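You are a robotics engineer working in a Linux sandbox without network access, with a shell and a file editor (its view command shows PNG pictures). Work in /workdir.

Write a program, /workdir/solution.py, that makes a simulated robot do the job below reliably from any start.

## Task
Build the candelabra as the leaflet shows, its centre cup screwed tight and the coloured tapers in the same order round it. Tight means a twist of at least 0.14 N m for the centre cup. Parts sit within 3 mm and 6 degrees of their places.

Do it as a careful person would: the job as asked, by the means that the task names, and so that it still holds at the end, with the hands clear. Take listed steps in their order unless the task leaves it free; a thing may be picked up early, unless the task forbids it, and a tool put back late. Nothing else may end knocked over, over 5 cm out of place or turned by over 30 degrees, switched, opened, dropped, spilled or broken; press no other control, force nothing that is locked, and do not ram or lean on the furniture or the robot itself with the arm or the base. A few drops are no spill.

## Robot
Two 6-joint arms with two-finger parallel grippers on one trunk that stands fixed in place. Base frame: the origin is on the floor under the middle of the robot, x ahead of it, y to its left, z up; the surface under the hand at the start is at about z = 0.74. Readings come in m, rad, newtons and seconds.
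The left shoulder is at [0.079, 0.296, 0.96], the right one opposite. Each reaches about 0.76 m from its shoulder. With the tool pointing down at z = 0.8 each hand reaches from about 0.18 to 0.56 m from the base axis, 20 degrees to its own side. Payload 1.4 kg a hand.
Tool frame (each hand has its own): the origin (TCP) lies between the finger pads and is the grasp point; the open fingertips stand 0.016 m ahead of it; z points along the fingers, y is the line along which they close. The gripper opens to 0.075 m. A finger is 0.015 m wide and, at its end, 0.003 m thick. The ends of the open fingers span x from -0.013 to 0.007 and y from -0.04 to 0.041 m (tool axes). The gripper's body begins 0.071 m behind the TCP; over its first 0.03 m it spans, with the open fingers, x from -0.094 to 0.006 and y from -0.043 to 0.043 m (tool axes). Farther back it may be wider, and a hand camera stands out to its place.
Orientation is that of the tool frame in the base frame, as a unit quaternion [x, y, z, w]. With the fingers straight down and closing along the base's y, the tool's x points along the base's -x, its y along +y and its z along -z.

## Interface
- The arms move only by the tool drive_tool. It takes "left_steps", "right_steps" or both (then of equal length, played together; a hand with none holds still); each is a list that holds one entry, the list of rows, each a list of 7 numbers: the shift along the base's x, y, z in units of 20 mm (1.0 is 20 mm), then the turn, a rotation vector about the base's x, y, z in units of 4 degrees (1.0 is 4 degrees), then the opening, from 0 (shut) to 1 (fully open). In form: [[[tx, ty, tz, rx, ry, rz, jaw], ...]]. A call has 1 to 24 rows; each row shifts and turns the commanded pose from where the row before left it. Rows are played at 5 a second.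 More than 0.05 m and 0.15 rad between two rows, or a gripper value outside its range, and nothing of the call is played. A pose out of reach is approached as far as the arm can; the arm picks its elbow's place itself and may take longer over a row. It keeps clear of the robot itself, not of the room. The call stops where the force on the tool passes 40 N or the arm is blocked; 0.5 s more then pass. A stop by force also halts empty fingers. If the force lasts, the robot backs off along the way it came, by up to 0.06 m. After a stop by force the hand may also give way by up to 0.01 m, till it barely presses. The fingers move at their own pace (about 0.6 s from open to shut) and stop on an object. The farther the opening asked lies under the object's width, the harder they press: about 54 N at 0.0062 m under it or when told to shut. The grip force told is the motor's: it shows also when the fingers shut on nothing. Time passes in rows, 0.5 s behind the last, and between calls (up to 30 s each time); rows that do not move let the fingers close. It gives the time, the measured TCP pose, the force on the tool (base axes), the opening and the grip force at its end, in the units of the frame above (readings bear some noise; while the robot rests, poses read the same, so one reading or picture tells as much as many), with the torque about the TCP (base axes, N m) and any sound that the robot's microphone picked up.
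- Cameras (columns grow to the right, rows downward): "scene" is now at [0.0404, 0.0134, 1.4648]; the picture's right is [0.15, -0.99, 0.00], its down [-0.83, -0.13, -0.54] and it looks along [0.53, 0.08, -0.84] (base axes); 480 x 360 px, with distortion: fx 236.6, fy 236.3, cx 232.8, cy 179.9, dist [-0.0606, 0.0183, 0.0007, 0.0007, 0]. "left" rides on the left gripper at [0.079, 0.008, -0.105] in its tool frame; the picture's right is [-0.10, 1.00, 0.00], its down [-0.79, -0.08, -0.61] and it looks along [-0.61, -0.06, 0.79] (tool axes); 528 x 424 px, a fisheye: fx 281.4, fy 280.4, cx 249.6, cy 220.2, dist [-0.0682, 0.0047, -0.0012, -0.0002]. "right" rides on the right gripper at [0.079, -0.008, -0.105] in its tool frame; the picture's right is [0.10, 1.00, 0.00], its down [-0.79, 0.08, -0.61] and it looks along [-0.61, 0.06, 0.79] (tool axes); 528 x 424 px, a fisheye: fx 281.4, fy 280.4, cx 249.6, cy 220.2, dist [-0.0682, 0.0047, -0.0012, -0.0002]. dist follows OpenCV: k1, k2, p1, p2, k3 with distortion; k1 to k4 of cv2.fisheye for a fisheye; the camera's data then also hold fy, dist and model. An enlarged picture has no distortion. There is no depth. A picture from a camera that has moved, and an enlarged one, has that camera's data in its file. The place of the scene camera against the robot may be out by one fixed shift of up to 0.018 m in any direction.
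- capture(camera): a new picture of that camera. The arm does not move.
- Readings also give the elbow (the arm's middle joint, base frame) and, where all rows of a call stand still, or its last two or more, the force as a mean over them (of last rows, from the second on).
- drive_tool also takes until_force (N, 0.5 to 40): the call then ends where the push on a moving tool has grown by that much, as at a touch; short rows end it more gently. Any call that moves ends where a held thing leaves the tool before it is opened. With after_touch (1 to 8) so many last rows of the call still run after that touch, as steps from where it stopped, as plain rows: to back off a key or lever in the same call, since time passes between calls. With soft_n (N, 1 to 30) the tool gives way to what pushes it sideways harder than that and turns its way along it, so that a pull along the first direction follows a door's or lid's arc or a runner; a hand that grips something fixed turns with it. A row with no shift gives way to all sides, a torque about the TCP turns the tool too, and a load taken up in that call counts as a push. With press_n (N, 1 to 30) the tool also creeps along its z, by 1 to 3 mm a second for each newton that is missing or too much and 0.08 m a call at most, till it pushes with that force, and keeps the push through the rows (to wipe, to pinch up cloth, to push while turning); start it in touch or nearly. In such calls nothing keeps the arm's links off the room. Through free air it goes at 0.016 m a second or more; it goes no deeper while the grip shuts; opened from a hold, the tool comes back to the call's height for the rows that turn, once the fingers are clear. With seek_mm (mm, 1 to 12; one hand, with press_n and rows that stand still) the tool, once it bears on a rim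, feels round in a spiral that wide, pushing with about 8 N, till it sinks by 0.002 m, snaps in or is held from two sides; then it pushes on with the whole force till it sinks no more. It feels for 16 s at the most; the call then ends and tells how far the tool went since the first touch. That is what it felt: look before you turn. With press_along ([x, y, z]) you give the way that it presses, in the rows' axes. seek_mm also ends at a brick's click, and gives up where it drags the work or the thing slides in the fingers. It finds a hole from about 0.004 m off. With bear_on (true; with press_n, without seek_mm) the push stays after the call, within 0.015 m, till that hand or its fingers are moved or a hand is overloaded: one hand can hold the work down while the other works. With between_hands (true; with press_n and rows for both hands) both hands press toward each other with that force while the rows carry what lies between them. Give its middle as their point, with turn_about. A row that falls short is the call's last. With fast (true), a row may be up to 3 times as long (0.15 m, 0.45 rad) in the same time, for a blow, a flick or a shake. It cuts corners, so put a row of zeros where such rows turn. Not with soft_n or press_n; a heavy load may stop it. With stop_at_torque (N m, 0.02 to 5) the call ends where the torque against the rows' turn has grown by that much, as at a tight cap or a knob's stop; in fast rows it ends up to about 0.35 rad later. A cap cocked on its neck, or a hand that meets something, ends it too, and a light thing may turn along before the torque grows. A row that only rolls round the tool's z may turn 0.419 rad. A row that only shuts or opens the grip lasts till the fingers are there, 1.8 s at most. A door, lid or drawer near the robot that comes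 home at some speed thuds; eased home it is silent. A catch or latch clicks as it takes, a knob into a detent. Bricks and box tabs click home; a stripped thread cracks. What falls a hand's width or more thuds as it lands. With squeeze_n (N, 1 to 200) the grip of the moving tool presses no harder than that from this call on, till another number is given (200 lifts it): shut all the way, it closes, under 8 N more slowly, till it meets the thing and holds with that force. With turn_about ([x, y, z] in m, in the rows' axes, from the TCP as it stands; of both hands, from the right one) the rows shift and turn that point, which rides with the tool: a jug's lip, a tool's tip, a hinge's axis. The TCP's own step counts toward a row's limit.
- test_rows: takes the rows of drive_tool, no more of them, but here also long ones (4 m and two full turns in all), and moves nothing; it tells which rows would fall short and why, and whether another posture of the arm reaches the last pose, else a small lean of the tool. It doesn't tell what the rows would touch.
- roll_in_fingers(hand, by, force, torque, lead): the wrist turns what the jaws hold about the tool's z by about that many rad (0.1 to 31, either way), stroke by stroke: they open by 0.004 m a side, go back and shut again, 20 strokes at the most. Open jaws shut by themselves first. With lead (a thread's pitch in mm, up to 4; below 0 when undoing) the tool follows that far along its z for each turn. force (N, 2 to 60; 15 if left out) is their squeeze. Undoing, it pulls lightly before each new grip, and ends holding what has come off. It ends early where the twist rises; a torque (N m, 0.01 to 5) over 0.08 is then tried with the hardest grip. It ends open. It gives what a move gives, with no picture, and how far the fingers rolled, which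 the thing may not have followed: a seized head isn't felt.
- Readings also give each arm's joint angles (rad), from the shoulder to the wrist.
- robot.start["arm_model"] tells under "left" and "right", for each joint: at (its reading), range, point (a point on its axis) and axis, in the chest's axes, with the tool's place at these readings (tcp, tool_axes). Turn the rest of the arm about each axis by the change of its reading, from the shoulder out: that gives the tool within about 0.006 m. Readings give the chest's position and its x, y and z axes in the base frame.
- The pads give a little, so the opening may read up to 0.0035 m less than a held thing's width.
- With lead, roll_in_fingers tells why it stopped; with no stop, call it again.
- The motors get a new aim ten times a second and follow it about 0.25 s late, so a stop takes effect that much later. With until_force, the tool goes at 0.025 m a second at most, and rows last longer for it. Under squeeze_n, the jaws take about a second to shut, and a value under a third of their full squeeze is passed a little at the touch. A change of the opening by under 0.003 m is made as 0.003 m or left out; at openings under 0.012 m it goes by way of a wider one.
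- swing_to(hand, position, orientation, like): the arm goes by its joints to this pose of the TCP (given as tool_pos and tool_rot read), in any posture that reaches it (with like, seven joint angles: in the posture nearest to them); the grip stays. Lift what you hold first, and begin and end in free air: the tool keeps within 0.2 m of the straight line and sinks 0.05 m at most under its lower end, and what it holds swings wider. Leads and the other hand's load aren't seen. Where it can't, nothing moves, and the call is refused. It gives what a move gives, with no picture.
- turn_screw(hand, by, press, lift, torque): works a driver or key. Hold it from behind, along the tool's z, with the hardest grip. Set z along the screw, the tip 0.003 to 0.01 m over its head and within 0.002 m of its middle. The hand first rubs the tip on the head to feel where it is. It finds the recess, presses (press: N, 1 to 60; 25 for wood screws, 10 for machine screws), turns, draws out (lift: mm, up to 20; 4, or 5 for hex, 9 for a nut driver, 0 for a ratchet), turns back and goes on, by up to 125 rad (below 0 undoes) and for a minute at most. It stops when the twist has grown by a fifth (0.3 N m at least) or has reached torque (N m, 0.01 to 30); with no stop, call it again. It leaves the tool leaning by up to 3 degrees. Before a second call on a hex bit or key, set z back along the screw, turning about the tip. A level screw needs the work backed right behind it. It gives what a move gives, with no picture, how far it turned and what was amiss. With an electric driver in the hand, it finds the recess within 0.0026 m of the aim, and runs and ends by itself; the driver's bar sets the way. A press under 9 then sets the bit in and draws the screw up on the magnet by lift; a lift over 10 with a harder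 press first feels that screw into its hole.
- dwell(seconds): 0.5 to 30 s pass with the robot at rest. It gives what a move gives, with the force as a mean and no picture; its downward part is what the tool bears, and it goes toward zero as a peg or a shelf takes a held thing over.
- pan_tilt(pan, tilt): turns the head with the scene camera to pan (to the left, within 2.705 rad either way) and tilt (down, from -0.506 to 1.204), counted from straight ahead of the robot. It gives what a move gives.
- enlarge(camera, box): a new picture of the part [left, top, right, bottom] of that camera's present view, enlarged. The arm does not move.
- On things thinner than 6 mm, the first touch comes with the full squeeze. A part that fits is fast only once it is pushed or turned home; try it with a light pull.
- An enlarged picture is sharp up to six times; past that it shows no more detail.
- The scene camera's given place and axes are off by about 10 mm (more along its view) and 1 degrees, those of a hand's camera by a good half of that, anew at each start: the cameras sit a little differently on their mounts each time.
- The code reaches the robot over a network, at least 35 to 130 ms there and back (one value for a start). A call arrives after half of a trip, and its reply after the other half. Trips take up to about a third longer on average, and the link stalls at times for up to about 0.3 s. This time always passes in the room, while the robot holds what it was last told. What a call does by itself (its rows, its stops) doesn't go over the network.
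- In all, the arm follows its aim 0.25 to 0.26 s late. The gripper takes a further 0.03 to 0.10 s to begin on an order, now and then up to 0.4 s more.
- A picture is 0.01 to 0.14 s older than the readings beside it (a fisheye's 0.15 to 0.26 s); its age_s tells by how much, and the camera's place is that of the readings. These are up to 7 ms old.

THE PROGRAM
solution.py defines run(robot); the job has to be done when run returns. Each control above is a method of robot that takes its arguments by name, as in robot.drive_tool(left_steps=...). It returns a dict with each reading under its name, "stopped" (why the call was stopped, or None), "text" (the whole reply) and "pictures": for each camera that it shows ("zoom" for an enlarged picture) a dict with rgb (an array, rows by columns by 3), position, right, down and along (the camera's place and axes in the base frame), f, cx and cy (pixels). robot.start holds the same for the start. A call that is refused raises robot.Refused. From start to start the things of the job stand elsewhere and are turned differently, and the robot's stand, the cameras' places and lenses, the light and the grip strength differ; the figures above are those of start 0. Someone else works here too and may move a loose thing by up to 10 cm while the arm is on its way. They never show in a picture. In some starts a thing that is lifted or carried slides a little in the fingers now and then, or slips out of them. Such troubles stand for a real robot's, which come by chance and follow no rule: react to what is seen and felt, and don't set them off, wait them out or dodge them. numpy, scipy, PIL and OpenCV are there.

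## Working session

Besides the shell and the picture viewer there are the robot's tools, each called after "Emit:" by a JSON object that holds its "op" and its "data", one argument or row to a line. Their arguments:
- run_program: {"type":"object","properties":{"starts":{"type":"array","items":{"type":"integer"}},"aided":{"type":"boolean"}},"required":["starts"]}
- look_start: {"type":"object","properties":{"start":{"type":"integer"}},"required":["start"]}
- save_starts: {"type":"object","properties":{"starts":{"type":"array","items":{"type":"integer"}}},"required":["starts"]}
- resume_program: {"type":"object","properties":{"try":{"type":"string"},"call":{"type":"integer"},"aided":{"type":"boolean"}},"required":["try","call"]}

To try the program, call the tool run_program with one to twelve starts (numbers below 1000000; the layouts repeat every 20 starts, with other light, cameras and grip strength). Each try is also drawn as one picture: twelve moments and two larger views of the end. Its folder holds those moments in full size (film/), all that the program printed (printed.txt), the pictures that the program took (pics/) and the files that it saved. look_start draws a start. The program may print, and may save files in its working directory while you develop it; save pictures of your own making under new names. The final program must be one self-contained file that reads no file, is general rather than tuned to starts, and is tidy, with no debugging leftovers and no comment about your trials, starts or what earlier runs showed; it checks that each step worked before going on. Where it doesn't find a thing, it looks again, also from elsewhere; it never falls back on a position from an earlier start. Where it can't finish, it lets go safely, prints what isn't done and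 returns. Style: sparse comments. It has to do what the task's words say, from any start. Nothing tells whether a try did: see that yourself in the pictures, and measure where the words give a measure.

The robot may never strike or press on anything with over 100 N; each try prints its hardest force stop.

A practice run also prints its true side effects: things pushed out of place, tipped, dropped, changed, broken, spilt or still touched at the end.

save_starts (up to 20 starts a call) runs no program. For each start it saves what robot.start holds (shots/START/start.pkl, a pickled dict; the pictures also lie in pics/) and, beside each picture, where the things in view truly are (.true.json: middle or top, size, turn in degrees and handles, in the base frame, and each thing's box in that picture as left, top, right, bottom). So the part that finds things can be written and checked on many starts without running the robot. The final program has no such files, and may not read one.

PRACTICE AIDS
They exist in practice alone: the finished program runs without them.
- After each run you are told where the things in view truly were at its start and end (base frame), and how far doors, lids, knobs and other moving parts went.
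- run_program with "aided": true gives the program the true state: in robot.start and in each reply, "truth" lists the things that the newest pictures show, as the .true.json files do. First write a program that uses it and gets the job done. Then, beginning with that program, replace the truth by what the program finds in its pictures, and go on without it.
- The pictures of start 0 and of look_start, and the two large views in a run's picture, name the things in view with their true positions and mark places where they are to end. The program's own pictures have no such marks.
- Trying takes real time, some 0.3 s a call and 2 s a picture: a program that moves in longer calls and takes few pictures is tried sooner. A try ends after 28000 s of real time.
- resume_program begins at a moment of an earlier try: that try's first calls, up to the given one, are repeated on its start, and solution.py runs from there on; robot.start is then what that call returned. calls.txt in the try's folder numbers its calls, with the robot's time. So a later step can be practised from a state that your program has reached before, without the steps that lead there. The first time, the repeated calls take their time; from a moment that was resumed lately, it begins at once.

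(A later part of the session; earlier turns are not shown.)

```bash
cd /workdir && cat src/90_job.py; cat dev/build.py
```

```text
# ---------------------------------------------------------------- the job

class Job:
    GAZES = (0.1, 0.95), (0.3, 0.88), (-0.1, 1.02)
    EASY, PATIENCE = 0.35, 14

    def __init__(self, robot):
        self.link = Link(robot)
        self.room = Room(self.link)
        self.planner = Planner(self.room, [Hand(self.link, side) for side in HANDS])
        self.workers = [Worker(hand, self.room, self.planner) for hand in self.planner.hands]
        self.foot = Body("foot", FOOT, pose(None, TABLE * UP))
        base = Place("foot")
        base.part = self.foot
        self.arms = [Place("arm", base, socket_pose(k)) for k in range(5)]
        self.centre = Place("centre cup", base, raised(CUP_SEAT))
        self.dishes = [Place("dish", arm, raised(ARM_CUP_TOP - CUP_WALL, ARM_LENGTH)) for arm in self.arms]
        self.dishes.append(Place("dish", self.centre, raised(CENTRE_CUP_TOP - CUP_WALL)))
        self.white = Place("white", self.centre, raised(CENTRE_CUP_TOP - CUP_DEPTH))
        self.tapers = [Place(None, arm, raised(ARM_CUP_TOP - CUP_DEPTH, ARM_LENGTH)) for arm in self.arms]
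        self.stages = [self.arms, [self.centre], self.dishes, [self.white], self.tapers]
        self.places = [place for stage in self.stages for place in stage]
        self.tight, self.fresh, self.slides = False, False, 0

    def members(self):
        return [place.part for place in self.places if place.part]

    def read_leaflet(self, card):
        for along, up in ((0.06, 0.05), (0.06, 0.08), (0.03, 0.04), (0.1, 0.06), (0.01, 0.07)):
            order = read_order(self.room.picture(card.point([(0.015, along, up)])))
            if order:
                # The sockets count counter-clockwise.
                for place, name in zip(self.tapers, order[::-1]):
                    place.name = name
                return
        raise Failed("the leaflet can't be read")

    def survey(self, gaze):
        """Finds everything anew with the scene camera."""
        room = self.room
        for worker in self.workers:
            worker.recover()
            worker.park()
        room.turn_head(*gaze)
        held = [worker.hand.held for worker in self.workers if worker.hand.held]
        survey = Survey(room, room.mosaic())
        survey.boards()
        card = survey.leaflet()
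        if not self.tapers[0].name:
            self.read_leaflet(card)
        survey.candelabra(self.foot, self.members())
        for place in self.places:
            place.part = place.part if place.part in survey.found else None
        self.tight &= bool(self.centre.part)
        for body in held:
            survey.add(body)
        survey.racked_arms()
        survey.stood_tapers()
        survey.hunt("arm", "centre cup")
        for name in ("dish", *WAX):
            survey.hunt(name)
        room.parts, room.fixtures = survey.found, [card] + survey.clutter()
        self.fresh = True

    def search(self, name):
        """Looks over the table with the hands' cameras for a part that the scene camera does not show."""
        for x, y in ((0.55, 0.1), (0.55, -0.2), (0.3, -0.2), (0.3, 0.1), (0.3, 0.4), (0.55, 0.4)):
            worker, point = self.workers[y < 0], np.array([x, y, TABLE])
            T = self.planner.lookout(worker.hand, point)
            if T is not None:
                self.use(worker).travel(T)
                if worker.scan(name, point):
                    return True
        return False

    def slides_clear(self, goal):
        """Whether the foot, with its arms, can slide and turn to a pose."""
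        room, foot, riders = self.room, self.foot, self.room.assembly(self.foot)
        rim = np.array([(*(0.075 * heading(a))[:2], z) for a in np.arange(0, 6.3, 0.15) for z in (0.006, 0.02)])
        way = [nudged(foot.T, between(foot.T, goal) * share) for share in np.linspace(0.15, 1, 20)]
        groups = [rim] + [apply(body.seat, KINDS[body.name].skin) for body in riders if body.on is foot]
        things, ground = room.gaps(way, groups, self.planner.obstacles(*riders))
        return room.inside(goal[:3, 3]) > 0.1 and things.min() > 0.012 and ground.min() > 0.003

    def foot_spot(self):
        """Where both hands reach all round the foot, and how much better that is than where it stands."""
        foot, riders = self.foot, self.room.assembly(self.foot)
        others = np.array([b.middle()[:2] for b in self.room.parts if b not in riders] + [(9, 9)])

        def cost(spot):
            crowding = max(0, 0.19 - np.linalg.norm(others - spot, axis=1).min())
            return spot[0] + 0.7 * abs(spot[1] - 0.06) + 25 * crowding ** 2 + crowding

        for spot in sorted(itertools.product(np.arange(0.3, 0.5, 0.01), np.arange(-0.04, 0.17, 0.01)), key=cost):
            if cost(spot) < cost(foot.p[:2]) and self.slides_clear(pose(foot.T[:3, :3], (*spot, TABLE))):
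                return np.array([*spot, TABLE]), cost(foot.p[:2]) - cost(spot)
        return foot.p, 0

    def place_scores(self, loose, empty):
        return np.max([self.planner.moves(hand, loose, empty)[0] for hand in self.planner.hands], (0, 1))

    def move_foot(self, loose, empty):
        """Slides and turns the foot if it stands badly or an empty socket is hard to reach; tells whether it did."""
        planner, foot, start = self.planner, self.foot, self.foot.T
        spot, gain = self.foot_spot()
        now, astray = self.place_scores(loose, empty), gain > (0.05 if self.members() else 0.025) * (1 + 2 * self.slides)
        if now.min() > self.EASY and not astray:
            return False
        takes = np.array([planner.to_take(worker.hand, foot) * FOOT_KIND.merit for worker in self.workers])
        options = [(0 if astray else np.minimum(now, 0.55).sum() + 0.1 * (1 + self.slides), None)]
        for turn in range(-144, 145, 18) if self.members() else range(-24, 37, 12):
            goal = pose(rot(turn * DEG * UP) @ start[:3, :3], spot)
            if not self.slides_clear(goal):
                continue
            way = np.array([nudged(start, between(start, goal) * share) for share in (0.25, 0.5, 0.75)])
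            self.room.move(foot, goal)
            grips = np.sqrt(takes * [planner.to_put(hand, foot, goal, FOOT_KIND.holds)
                                     * (hand.solve(way[:, None, None] @ FOOT_KIND.holds)[1].min(0) > 0.08) for hand in planner.hands])
            if grips.max() > 0.15:
                value = np.minimum(self.place_scores(loose, empty), 0.55).sum() - 0.15 * (1 - grips.max()) - 3e-4 * abs(turn)
                best = np.unravel_index(grips.argmax(), grips.shape)
                options.append((value + astray, (self.workers[best[0]], FOOT_KIND.holds[best[1:]], goal)))
            self.room.move(foot, start)
        choice = max(options, key=lambda option: option[0])[1]
        self.slides = self.slides + 1 if choice else 0
        if choice:
            self.use(choice[0]).slide_foot(foot, *choice[1:])
        return bool(choice)

    def turn_order(self, loose):
        """The order of the tapers may begin at any arm: picks the beginning that suits the hands best."""
        names = [place.name for place in self.tapers]
        orders = [names[k:] + names[:k] for k in range(5)]
        scores = [self.place_scores(loose, [Place(name, p.base, p.seat) for name, p in zip(order, self.tapers)]) for order in orders]
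        for place, name in zip(self.tapers, orders[np.log(np.array(scores) + 0.01).sum(1).argmax()]):
            place.name = name

    def use(self, worker):
        for other in self.workers:
            if other is not worker:
                other.park()
        return worker

    def loose_for(self, empty):
        """The parts for some places; one that sits crooked on the candelabra comes first."""
        loose = [b for b in self.room.parts if b.name in [place.name for place in empty] and b not in self.members()]
        if loose:
            return [b for b in loose if root_of(b) is self.foot] or loose
        if self.fresh and self.search(empty[0].name):
            return self.loose_for(empty)
        raise Failed(f"no {empty[0].name} was found")

    def next_move(self, loose, empty):
        """Picks a worker, a part, its hold and its place: awkward parts and far places first."""
        options = [self.planner.moves(worker.hand, loose, empty) for worker in self.workers]
        scores = np.array([scores * (0.8 if worker.parked() else 1) for worker, (scores, _) in zip(self.workers, options)])
        moves = []
        best = scores.max(0)
        for i, j in [*zip(*linear_sum_assignment(-np.log(best + 1e-3))), np.unravel_index(best.argmax(), best.shape)]:
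            k = scores[:, i, j].argmax()
            worker, score = self.workers[k], scores[k, i, j]
            urge = 1 + (tilt_of(loose[i].T) > 20 * DEG) + norm((empty[j].T[:3, 3] - worker.hand.chain.base)[:2])
            urge += 10 * max(0, 0.2 - norm((loose[i].middle() - self.foot.p)[:2]))
            if score > 0.04:
                moves.append((urge * (score > 0.8 * self.EASY) + 0.01 * score, worker, loose[i], options[k][1][i, j], empty[j]))
        return max(moves, key=lambda move: move[0])[1:] if moves else None

    def shift_loose(self, loose, empty):
        """Lays an awkward part down where it can be taken well."""
        options = []
        for worker, part in itertools.product(self.workers, loose):
            for kind in [KINDS[part.name]] + MAKESHIFTS.get(part.shape, []):
                merits = self.planner.to_take(worker.hand, part, kind).ravel()
                best = np.argsort(-merits)[:min(12, np.count_nonzero(merits))]
                if len(best):
                    holds = kind.holds.reshape(-1, 4, 4)[best]
                    options.append((*self.planner.new_rest(worker.hand, part, kind, holds, merits[best], empty), worker, part, kind))
        score, hold, T, worker, part, kind = max(options, key=lambda option: option[0], default=[0] * 6)
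        if not score:
            raise Failed(f"no hand can take the {loose[0].name}")
        self.use(worker).take(part, hold, kind)
        worker.lift()
        worker.lay_down(T)

    def put_aside(self, worker, empty):
        hand = worker.hand
        T = self.planner.new_rest(hand, hand.held, worker.grip, inv(hand.held.seat)[None], 1, empty)[2]
        if T is None:
            raise Failed(f"there is no room to lay the {hand.held.name} down")
        self.use(worker).lay_down(T)

    def fill(self, empty):
        """Works toward filling one of the empty places; tells whether things have to be found anew after that."""
        worker = next((w for w in self.workers if w.hand.held), None)
        if worker:
            place = worker.place_for(empty)
            if not place:
                self.put_aside(worker, [place for place in empty if place.name == worker.hand.held.name])
                return True
        else:
            loose = self.loose_for(empty)
            if empty[0] in self.arms and self.move_foot(loose, empty):
                return False
            if empty == self.tapers:
                self.turn_order(loose)
            move = self.next_move(loose, empty)
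            if not move:
                self.shift_loose(loose, empty)
                return True
            worker, part, hold, place = move
            self.use(worker).take(part, hold)
            worker.lift()
            worker.look(part)
        self.use(worker).mount(place)
        return False

    def tighten(self):
        worker = max(self.workers, key=lambda w: self.planner.stroke(w.hand, self.centre.part)[0] * (0.7 if w.parked() else 1))
        self.use(worker).screw(self.centre)
        self.tight = True

    def step(self):
        """Does the next thing that the leaflet asks for; tells whether things have to be found anew after that."""
        for stage in self.stages:
            if stage is self.dishes and not self.tight:
                self.tighten()
                return False
            empty = [place for place in stage if not place.part]
            if empty:
                return self.fill(empty)
        return True

    def undone(self):
        return [f"{place.name or 'taper'} not in place" for place in self.places if not place.part] + ["centre cup not tight"] * (not self.tight)

    def run(self):
        """Goes on for as long as it gets further; each trouble is followed by a new look at everything."""
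        uncalibrated, stale, least, idle = list(self.workers), True, len(self.undone()), 0
        while idle < self.PATIENCE:
            try:
                while uncalibrated:
                    uncalibrated[-1].calibrate()
                    uncalibrated.pop()
                if stale:
                    self.survey(self.GAZES[idle // 3 % len(self.GAZES)])
                    if not self.undone():
                        print("The candelabra is built.")
                        return
                stale = self.step()
            except (Failed, np.linalg.LinAlgError, cv2.error) as trouble:
                print(f"Trouble: {trouble}.")
                stale = not isinstance(trouble, Misjudged)
            left, self.fresh = len(self.undone()), False
            least, idle = min(least, left), 0 if left < least else idle + 1
        self.give_up()

    def give_up(self):
        for worker in self.workers:
            try:
                worker.recover()
                if worker.hand.held:
                    self.put_aside(worker, [])
                worker.park()
            except Failed as trouble:
                print(f"Trouble: {trouble}.")
        print("Not done:", ", ".join(self.undone()) or "the last check")


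def run(robot):
    Job(robot).run()
import glob,sys
src=[open(f).read().strip('\n') for f in sorted(glob.glob('/workdir/src/*.py'))]
extra=[open(f).read() for f in sys.argv[1:]]
open('/workdir/solution.py','w').write('\n\n\n'.join(src+extra)+'\n')
```

```bash
cd /workdir && python3 dev/build.py dev/ex_log.py && timeout 400 python3 dev/smoke.py 3 2>&1 | tail -15
```

```text
3 66s sim 782 calls 421 [0.36 0.06] F0 La4:10 La0:7 La2:10 La4:7 La2:10 Lc3:10 Rd3:7 Rd4:6 Rd3:10 Rd2:9 Rd0:9 Rd2:8 Rw3:10 Ro6:9 Rp3:10 Ry3:10 Rb3:10 Rt3:10  ['The candelabra is built.'] [2.3 3.  2.3] 
```

```bash
cd /workdir && cat src/10_geom.py src/20_shape.py
```

```text
"""Builds the candelabra of the leaflet: arms, centre cup, drip dishes, tapers."""
import contextlib
import functools
import itertools
import math

import cv2
import numpy as np
from scipy.optimize import linear_sum_assignment
from scipy.spatial import ConvexHull
from scipy.spatial.transform import Rotation

cv2.setNumThreads(1)

MM = 0.001
DEG = math.pi / 180
TABLE = 0.74
BOARD = TABLE + 8 * MM
EX, EY, UP = np.eye(3)
HANDS = ("left", "right")


class Failed(Exception):
    """A step did not work."""


class Stopped(Failed):
    """The robot ended a move early."""


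class Misjudged(Failed):
    """A closer look has corrected a part's pose so much that the move has to be planned anew."""


# ---------------------------------------------------------------- geometry

def norm(v):
    return float(np.linalg.norm(v))


def unit(v):
    v = np.asarray(v, float)
    return v / (np.linalg.norm(v, axis=-1, keepdims=True) + 1e-12)


def wrap(angle, period=2 * math.pi):
    return (angle + period / 2) % period - period / 2


def bearing(v):
    return math.atan2(v[1], v[0])


def heading(angle):
    return np.array([math.cos(angle), math.sin(angle), 0.0])


def skew(v):
    return np.array([[0, -v[2], v[1]], [v[2], 0, -v[0]], [-v[1], v[0], 0]])


def rot(v):
    return cv2.Rodrigues(np.asarray(v, float))[0]


def log_rot(R):
    axis = np.array([R[2, 1] - R[1, 2], R[0, 2] - R[2, 0], R[1, 0] - R[0, 1]]) / 2
    sine, cosine = norm(axis), (np.trace(R) - 1) / 2
    if cosine < -0.99:
        return Rotation.from_matrix(R).as_rotvec()
    return axis * (math.atan2(sine, cosine) / sine if sine > 1e-9 else 1.0)


def align(a, b):
    """The least rotation that takes direction a to direction b."""
    axis = np.cross(a, b)
    return rot(unit(axis) * math.atan2(norm(axis), np.dot(a, b)))


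def pose(R=None, p=(0, 0, 0)):
    T = np.eye(4)
    if R is not None:
        T[:3, :3] = R
    T[:3, 3] = p
    return T


def inv(T):
    return pose(T[:3, :3].T, -T[:3, :3].T @ T[:3, 3])


def apply(T, points):
    return np.asarray(points, float) @ T[:3, :3].T + T[:3, 3]


def shifted(T, by):
    T = np.array(T)
    T[..., :3, 3] += by
    return T


def backed(T, by):
    """A hand's pose, drawn back along its fingers."""
    return shifted(T, -by * T[..., :3, 2])


def levelled(T, z):
    return pose(rot(bearing(T[:3, 0]) * UP), (*T[:2, 3], z))


def nudged(T, step):
    return pose(rot(step[3:]) @ T[:3, :3], T[:3, 3] + step[:3])


def between(A, B):
    """The shift and turn, in base axes, from pose A to pose B."""
    return np.r_[B[:3, 3] - A[:3, 3], log_rot(B[:3, :3] @ A[:3, :3].T)]


def turned_about(T, point, R):
    return pose(R @ T[:3, :3], point + R @ (T[:3, 3] - point))


def tilt_of(T):
    return math.acos(min(1.0, max(-1.0, T[2, 2])))


def tool_axes(yaw, pitch):
    """Fingers down, leaning by pitch toward yaw, closing along a level line."""
    return rot(yaw * UP) @ rot(-pitch * EY) @ np.diag([-1.0, 1.0, -1.0])


class Picture:
    """A picture, and the pose of its camera on the body that carries it."""

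    def __init__(self, data, carrier, mount):
        self.rgb = np.asarray(data["rgb"])
        self.height, self.width = self.rgb.shape[:2]
        self.f = np.array([data["f"], data.get("fy", data["f"])])
        self.centre = np.array([data["cx"], data["cy"]])
        self.model, self.dist = data.get("model"), data.get("dist")
        self.carrier, self.mount = carrier, mount
        self.layers = {}

    @staticmethod
    def stated_pose(data):
        axes = np.array([data["right"], data["down"], data["along"]], float).T
        return pose(Rotation.from_matrix(axes).as_matrix(), data["position"])

    @property
    def T(self):
        return self.carrier.T @ self.mount

    def to_pixels(self, c):
        x = c[..., :2] / np.maximum(c[..., 2:], 1e-3)
        if self.model == "fisheye":
            r = np.hypot(c[..., :1], c[..., 1:2]) + 1e-12
            angle = np.arctan2(r, c[..., 2:])
            x = c[..., :2] / r * angle * (1 + self.dist[0] * angle ** 2 + self.dist[1] * angle ** 4)
        elif self.model:
            r2 = (x ** 2).sum(-1, keepdims=True)
            x = x * (1 + self.dist[0] * r2 + self.dist[1] * r2 ** 2)
        return x * self.f + self.centre

    def project(self, points):
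        return self.to_pixels(apply(inv(self.T), points))

    def rays(self, pixels):
        bent = (np.asarray(pixels, float) - self.centre) / self.f
        x = bent
        for _ in range(6 if self.model else 0):
            r2 = (x ** 2).sum(-1, keepdims=True)
            x = bent / (1 + self.dist[0] * r2 + self.dist[1] * r2 ** 2)
        return unit(np.concatenate([x, np.ones_like(x[..., :1])], -1)) @ self.T[:3, :3].T

    def on_level(self, pixels, z):
        rays, eye = self.rays(pixels), self.T[:3, 3]
        return eye + rays * (z - eye[2]) / np.minimum(rays[..., 2:], -0.05)

    def holds(self, pixels, margin=0):
        return ((pixels >= margin) & (pixels <= np.array([self.width, self.height]) - 1 - margin)).all(-1)

    def smooth(self):
        if "smooth" not in self.layers:
            self.layers["smooth"] = cv2.GaussianBlur(self.rgb.astype(np.float32), (0, 0), 0.7)
        return self.layers["smooth"]


def sample(image, pixels):
    pixels = np.asarray(pixels, np.float32)
    grid = pixels.reshape(len(pixels), -1, 2)
    values = cv2.remap(image, grid, None, cv2.INTER_LINEAR, borderMode=cv2.BORDER_REPLICATE)
    return values.reshape(pixels.shape[:-1] + image.shape[2:])
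# ---------------------------------------------------------------- shapes

OUTLINE, CREASE, HOLE, FAINT = range(4)


class Shape:
    """Turned profiles, convex blocks and a bent tube, with the edges they show a camera."""

    def __init__(self, tint=None, spacing=1.5 * MM, matt=False):
        self.tint, self.spacing, self.matt = tint, spacing, matt
        self.cones, self.blocks, self.tube, self.pieces = np.zeros((0, 6)), [], None, []
        self.fixed = np.zeros((0, 7))
        self.solids = []

    def path(self, points, kind, closed=False):
        """An edge; a hole lies to its left."""
        points = np.asarray(points, float)
        points = np.vstack([points, points[:1]]) if closed else points
        along = np.r_[0, np.cumsum(np.linalg.norm(np.diff(points, axis=0), axis=1))]
        count = max(2, int(along[-1] / self.spacing))
        at = (np.arange(count) + 0.5) * along[-1] / count
        i = np.searchsorted(along, at) - 1
        tangents = unit(points[i + 1] - points[i])
        places = points[i] + tangents * (at - along[i])[:, None]
        self.fixed = np.vstack([self.fixed, np.c_[places, tangents, np.full(count, kind)]])
        return self

    def circle(self, r, z, kind, x=0.0, lobes=0, depth=0.0):
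        a = np.linspace(0, 2 * math.pi, 192, endpoint=False)
        r = r - depth * np.abs(np.sin(lobes * a / 2))
        return self.path(np.c_[x + r * np.cos(a), r * np.sin(a), np.full(len(a), z)], kind, True)

    def turned(self, profile, x=0.0, creases=(), plain=()):
        """A profile of (radius, height) points in mm; plain ones give no edges."""
        profile = np.array(profile, float) * MM
        a = np.linspace(0, 2 * math.pi, 20, endpoint=False)
        rings = [np.c_[x + r * np.cos(a), r * np.sin(a), np.full(20, z)] for r, z in profile]
        for i, (r, z) in enumerate(profile):
            if r > 0 and i not in plain:
                self.circle(r, z, CREASE if i in creases else OUTLINE, x)
            if i:
                r0, z0 = profile[i - 1]
                limb = not (i in plain and i - 1 in plain)
                self.cones = np.vstack([self.cones, [x, r0, z0, r, z, limb]])
                if abs(z - z0) > 0.4 * MM:
                    self.pieces.append(np.vstack(rings[i - 1:i + 1]))
        return self

    def block(self, corners, kind=OUTLINE):
        corners = np.asarray(corners, float)
        hull = ConvexHull(corners)
        self.blocks.append(np.unique(hull.equations.round(6), axis=0))
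        self.pieces.append(corners)
        for i, face in enumerate(hull.simplices if kind is not None else ()):
            for k, j in enumerate(hull.neighbors[i]):
                if j > i and hull.equations[i, :3] @ hull.equations[j, :3] < 0.97:
                    self.path(corners[np.delete(face, k)], kind)
        return self

    def box(self, low, high, kind=OUTLINE):
        return self.block(np.array(list(itertools.product(*zip(low, high)))) * MM, kind)

    def bent(self, points, radius):
        self.tube = (np.asarray(points, float), radius)
        cube = unit(np.array([c for c in itertools.product((-1, 0, 1), repeat=3) if any(c)])) * radius
        self.pieces += [np.vstack([a + cube, b + cube]) for a, b in zip(points, points[1:])]
        return self

    def rod(self, a, b, radius):
        """A cylinder, in mm, for others to keep clear of."""
        a, b = np.array(a) * MM, np.array(b) * MM
        self.solids.append((pose(align(UP, unit(b - a)), (a + b) / 2), np.array([0, 0, norm(b - a) / 2]), radius * MM))
        return self

    def slab(self, low, high):
        """A box, in mm, for others to keep clear of."""
        low, high = np.array(low) * MM, np.array(high) * MM
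        self.solids.append((pose(None, (low + high) / 2), (high - low) / 2, 0.0))
        return self

    def done(self):
        self.hull = np.vstack(self.pieces)
        self.hull = self.hull[ConvexHull(self.hull).vertices]
        self.middle = (self.hull.min(0) + self.hull.max(0)) / 2
        self.radius = np.linalg.norm(self.hull - self.middle, axis=1).max() * 1.02
        return self

    def edges(self, eye):
        """Rows of place, tangent and kind, for an eye given in the shape's frame."""
        rows = [self.fixed]
        for x, r0, z0, r1, z1, limb in self.cones:
            if not limb or abs(z1 - z0) < 1.2 * MM:
                continue
            cosine = (r0 + (r1 - r0) * (eye[2] - z0) / (z1 - z0)) / math.hypot(eye[0] - x, eye[1])
            if abs(cosine) >= 1:
                continue
            count = max(1, int(math.hypot(r1 - r0, z1 - z0) / self.spacing))
            share = ((np.arange(count) + 0.5) / count)[:, None]
            for side in (-1, 1):
                out = heading(math.atan2(eye[1], eye[0] - x) + side * math.acos(cosine))
                a, b = x * EX + r0 * out + z0 * UP, x * EX + r1 * out + z1 * UP
                rows.append(np.c_[a + share * (b - a), np.tile(np.r_[unit(b - a), OUTLINE], (count, 1))])
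        if self.tube:
            points, radius = self.tube
            steps = np.diff(points, axis=0)
            places = np.vstack([points[:-1] + share * steps for share in (0.17, 0.5, 0.83)])
            tangents = np.tile(unit(steps), (3, 1))
            out = unit(np.cross(tangents, places - eye)) * radius
            rows += [np.c_[places + side * out, tangents, np.full(len(out), OUTLINE)] for side in (-1, 1)]
        return np.vstack(rows)

    def depth(self, eye, rays):
        """How far each ray from the eye goes till it meets the shape."""
        found = np.full(len(rays), np.inf)
        to_middle = self.middle - eye
        near = to_middle @ to_middle - (rays @ to_middle) ** 2 < self.radius ** 2
        d = rays[near]
        if not len(d):
            return found
        hits = []
        with np.errstate(all="ignore"):
            if len(self.cones):
                x, r0, z0, r1, z1, _ = self.cones.T
                z1 = np.where(abs(z1 - z0) < 1e-5, z0 + 1e-5, z1)
                slope = (r1 - r0) / (z1 - z0)
                r_eye, dz = r0 + slope * (eye[2] - z0), d[:, 2:]
                a = (d[:, :2] ** 2).sum(1, keepdims=True) - (slope * dz) ** 2
                b = d[:, :1] * (eye[0] - x) + d[:, 1:2] * eye[1] - r_eye * slope * dz
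                root = np.sqrt(b * b - a * ((eye[0] - x) ** 2 + eye[1] ** 2 - r_eye ** 2))
                for t in ((root - b) / a, (-root - b) / a):
                    z = eye[2] + t * dz
                    hits.append(np.where(((z - z0) * (z - z1) <= 0) & (t > 0), t, np.inf).min(1))
            for planes in self.blocks:
                rate = d @ planes[:, :3].T
                t = -(planes[:, :3] @ eye + planes[:, 3]) / rate
                enter, leave = np.where(rate < 0, t, 0).max(1), np.where(rate > 0, t, np.inf).min(1)
                hits.append(np.where(enter < leave, enter, np.inf))
            if self.tube:
                points, radius = self.tube
                a, step = points[:-1] - eye, np.diff(points, axis=0)
                da, ds = d @ a.T, d @ step.T
                aa, a_s, ss = (a * a).sum(1), (a * step).sum(1), (step * step).sum(1)
                share = np.clip((da * ds - a_s) / (ss - ds * ds + 1e-12), 0, 1)
                t = da + share * ds
                inside = radius ** 2 - (aa + 2 * share * a_s + share * share * ss - t * t)
                hits.append(np.where(inside > 0, t - np.sqrt(inside), np.inf).min(1))
        found[near] = np.min(hits, axis=0)
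        return found


class Body:
    """A thing with a pose in the base frame; one that sits on another has its seat there."""

    def __init__(self, name, shape, T, doubt=None, on=None, seat=None):
        self.name, self.shape, self.T, self.doubt = name, shape, T, doubt
        self.on, self.seat, self.match = on, seat, 0.0

    @property
    def p(self):
        return self.T[:3, 3]

    def point(self, local):
        return apply(self.T, local)

    def middle(self):
        return self.point(self.shape.middle)


def skin(pieces, spacing):
    """Points spread over the surfaces of convex pieces."""
    corners, rest = [], []
    for piece in pieces:
        hull = ConvexHull(piece)
        corners.append(piece[hull.vertices])
        a, b = piece[hull.simplices.ravel()], piece[np.roll(hull.simplices, 1, 1).ravel()]
        count = int(np.linalg.norm(a - b, axis=1).max() / spacing) + 2
        rest += [a + share * (b - a) for share in np.linspace(0, 1, count + 1)[1:-1]]
    points = np.vstack(corners + rest)
    return points[np.unique(np.floor(points / spacing), axis=0, return_index=True)[1]]
```

```bash
cd /workdir && python3 dev/build.py && rm -rf tmp/src_final1 && cp -r src tmp/src_final1 && cp solution.py tmp/solution_final1.py && python3 -c "import ast;ast.parse(open('solution.py').read())" && wc -l solution.py && grep -n "open(\|truth\|imwrite\|\.save\|print(\|pickle\|sleep" solution.py; grep -n "#" solution.py | grep -v "# -----"
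```

```text
2493 solution.py
2470:                        print("The candelabra is built.")
2474:                print(f"Trouble: {trouble}.")
2488:                print(f"Trouble: {trouble}.")
2489:        print("Not done:", ", ".join(self.undone()) or "the last check")
604:            # A whole outline may show a little wider or narrower than it is.
793:# Sections of a finger: z, the two x, the inner face, the outer face at each x.
840:# Each sort of loose part: its name, how it may look, and how many there are.
954:    # The error's terms: joint offsets, give per unit of load, a shift of the base, a passing remainder.
1610:# Held across, an arm swivels between the pads when it is pressed in.
1617:# Holds that only serve to lay a part down better: an arm by its flange or its rod, a dish from its underside.
1718:            # Held on edge and tipped a little farther, it falls over onto its underside.
1736:        # Near the robot's midline the other hand reaches it too.
1825:TIGHT = 0.35  # N m as read, of which the wrist's friction may be 0.15
2115:            # A taper's end is easily taken for the rim of its cup, so the last clear look at it is trusted.
2255:                # The sockets count counter-clockwise.
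```

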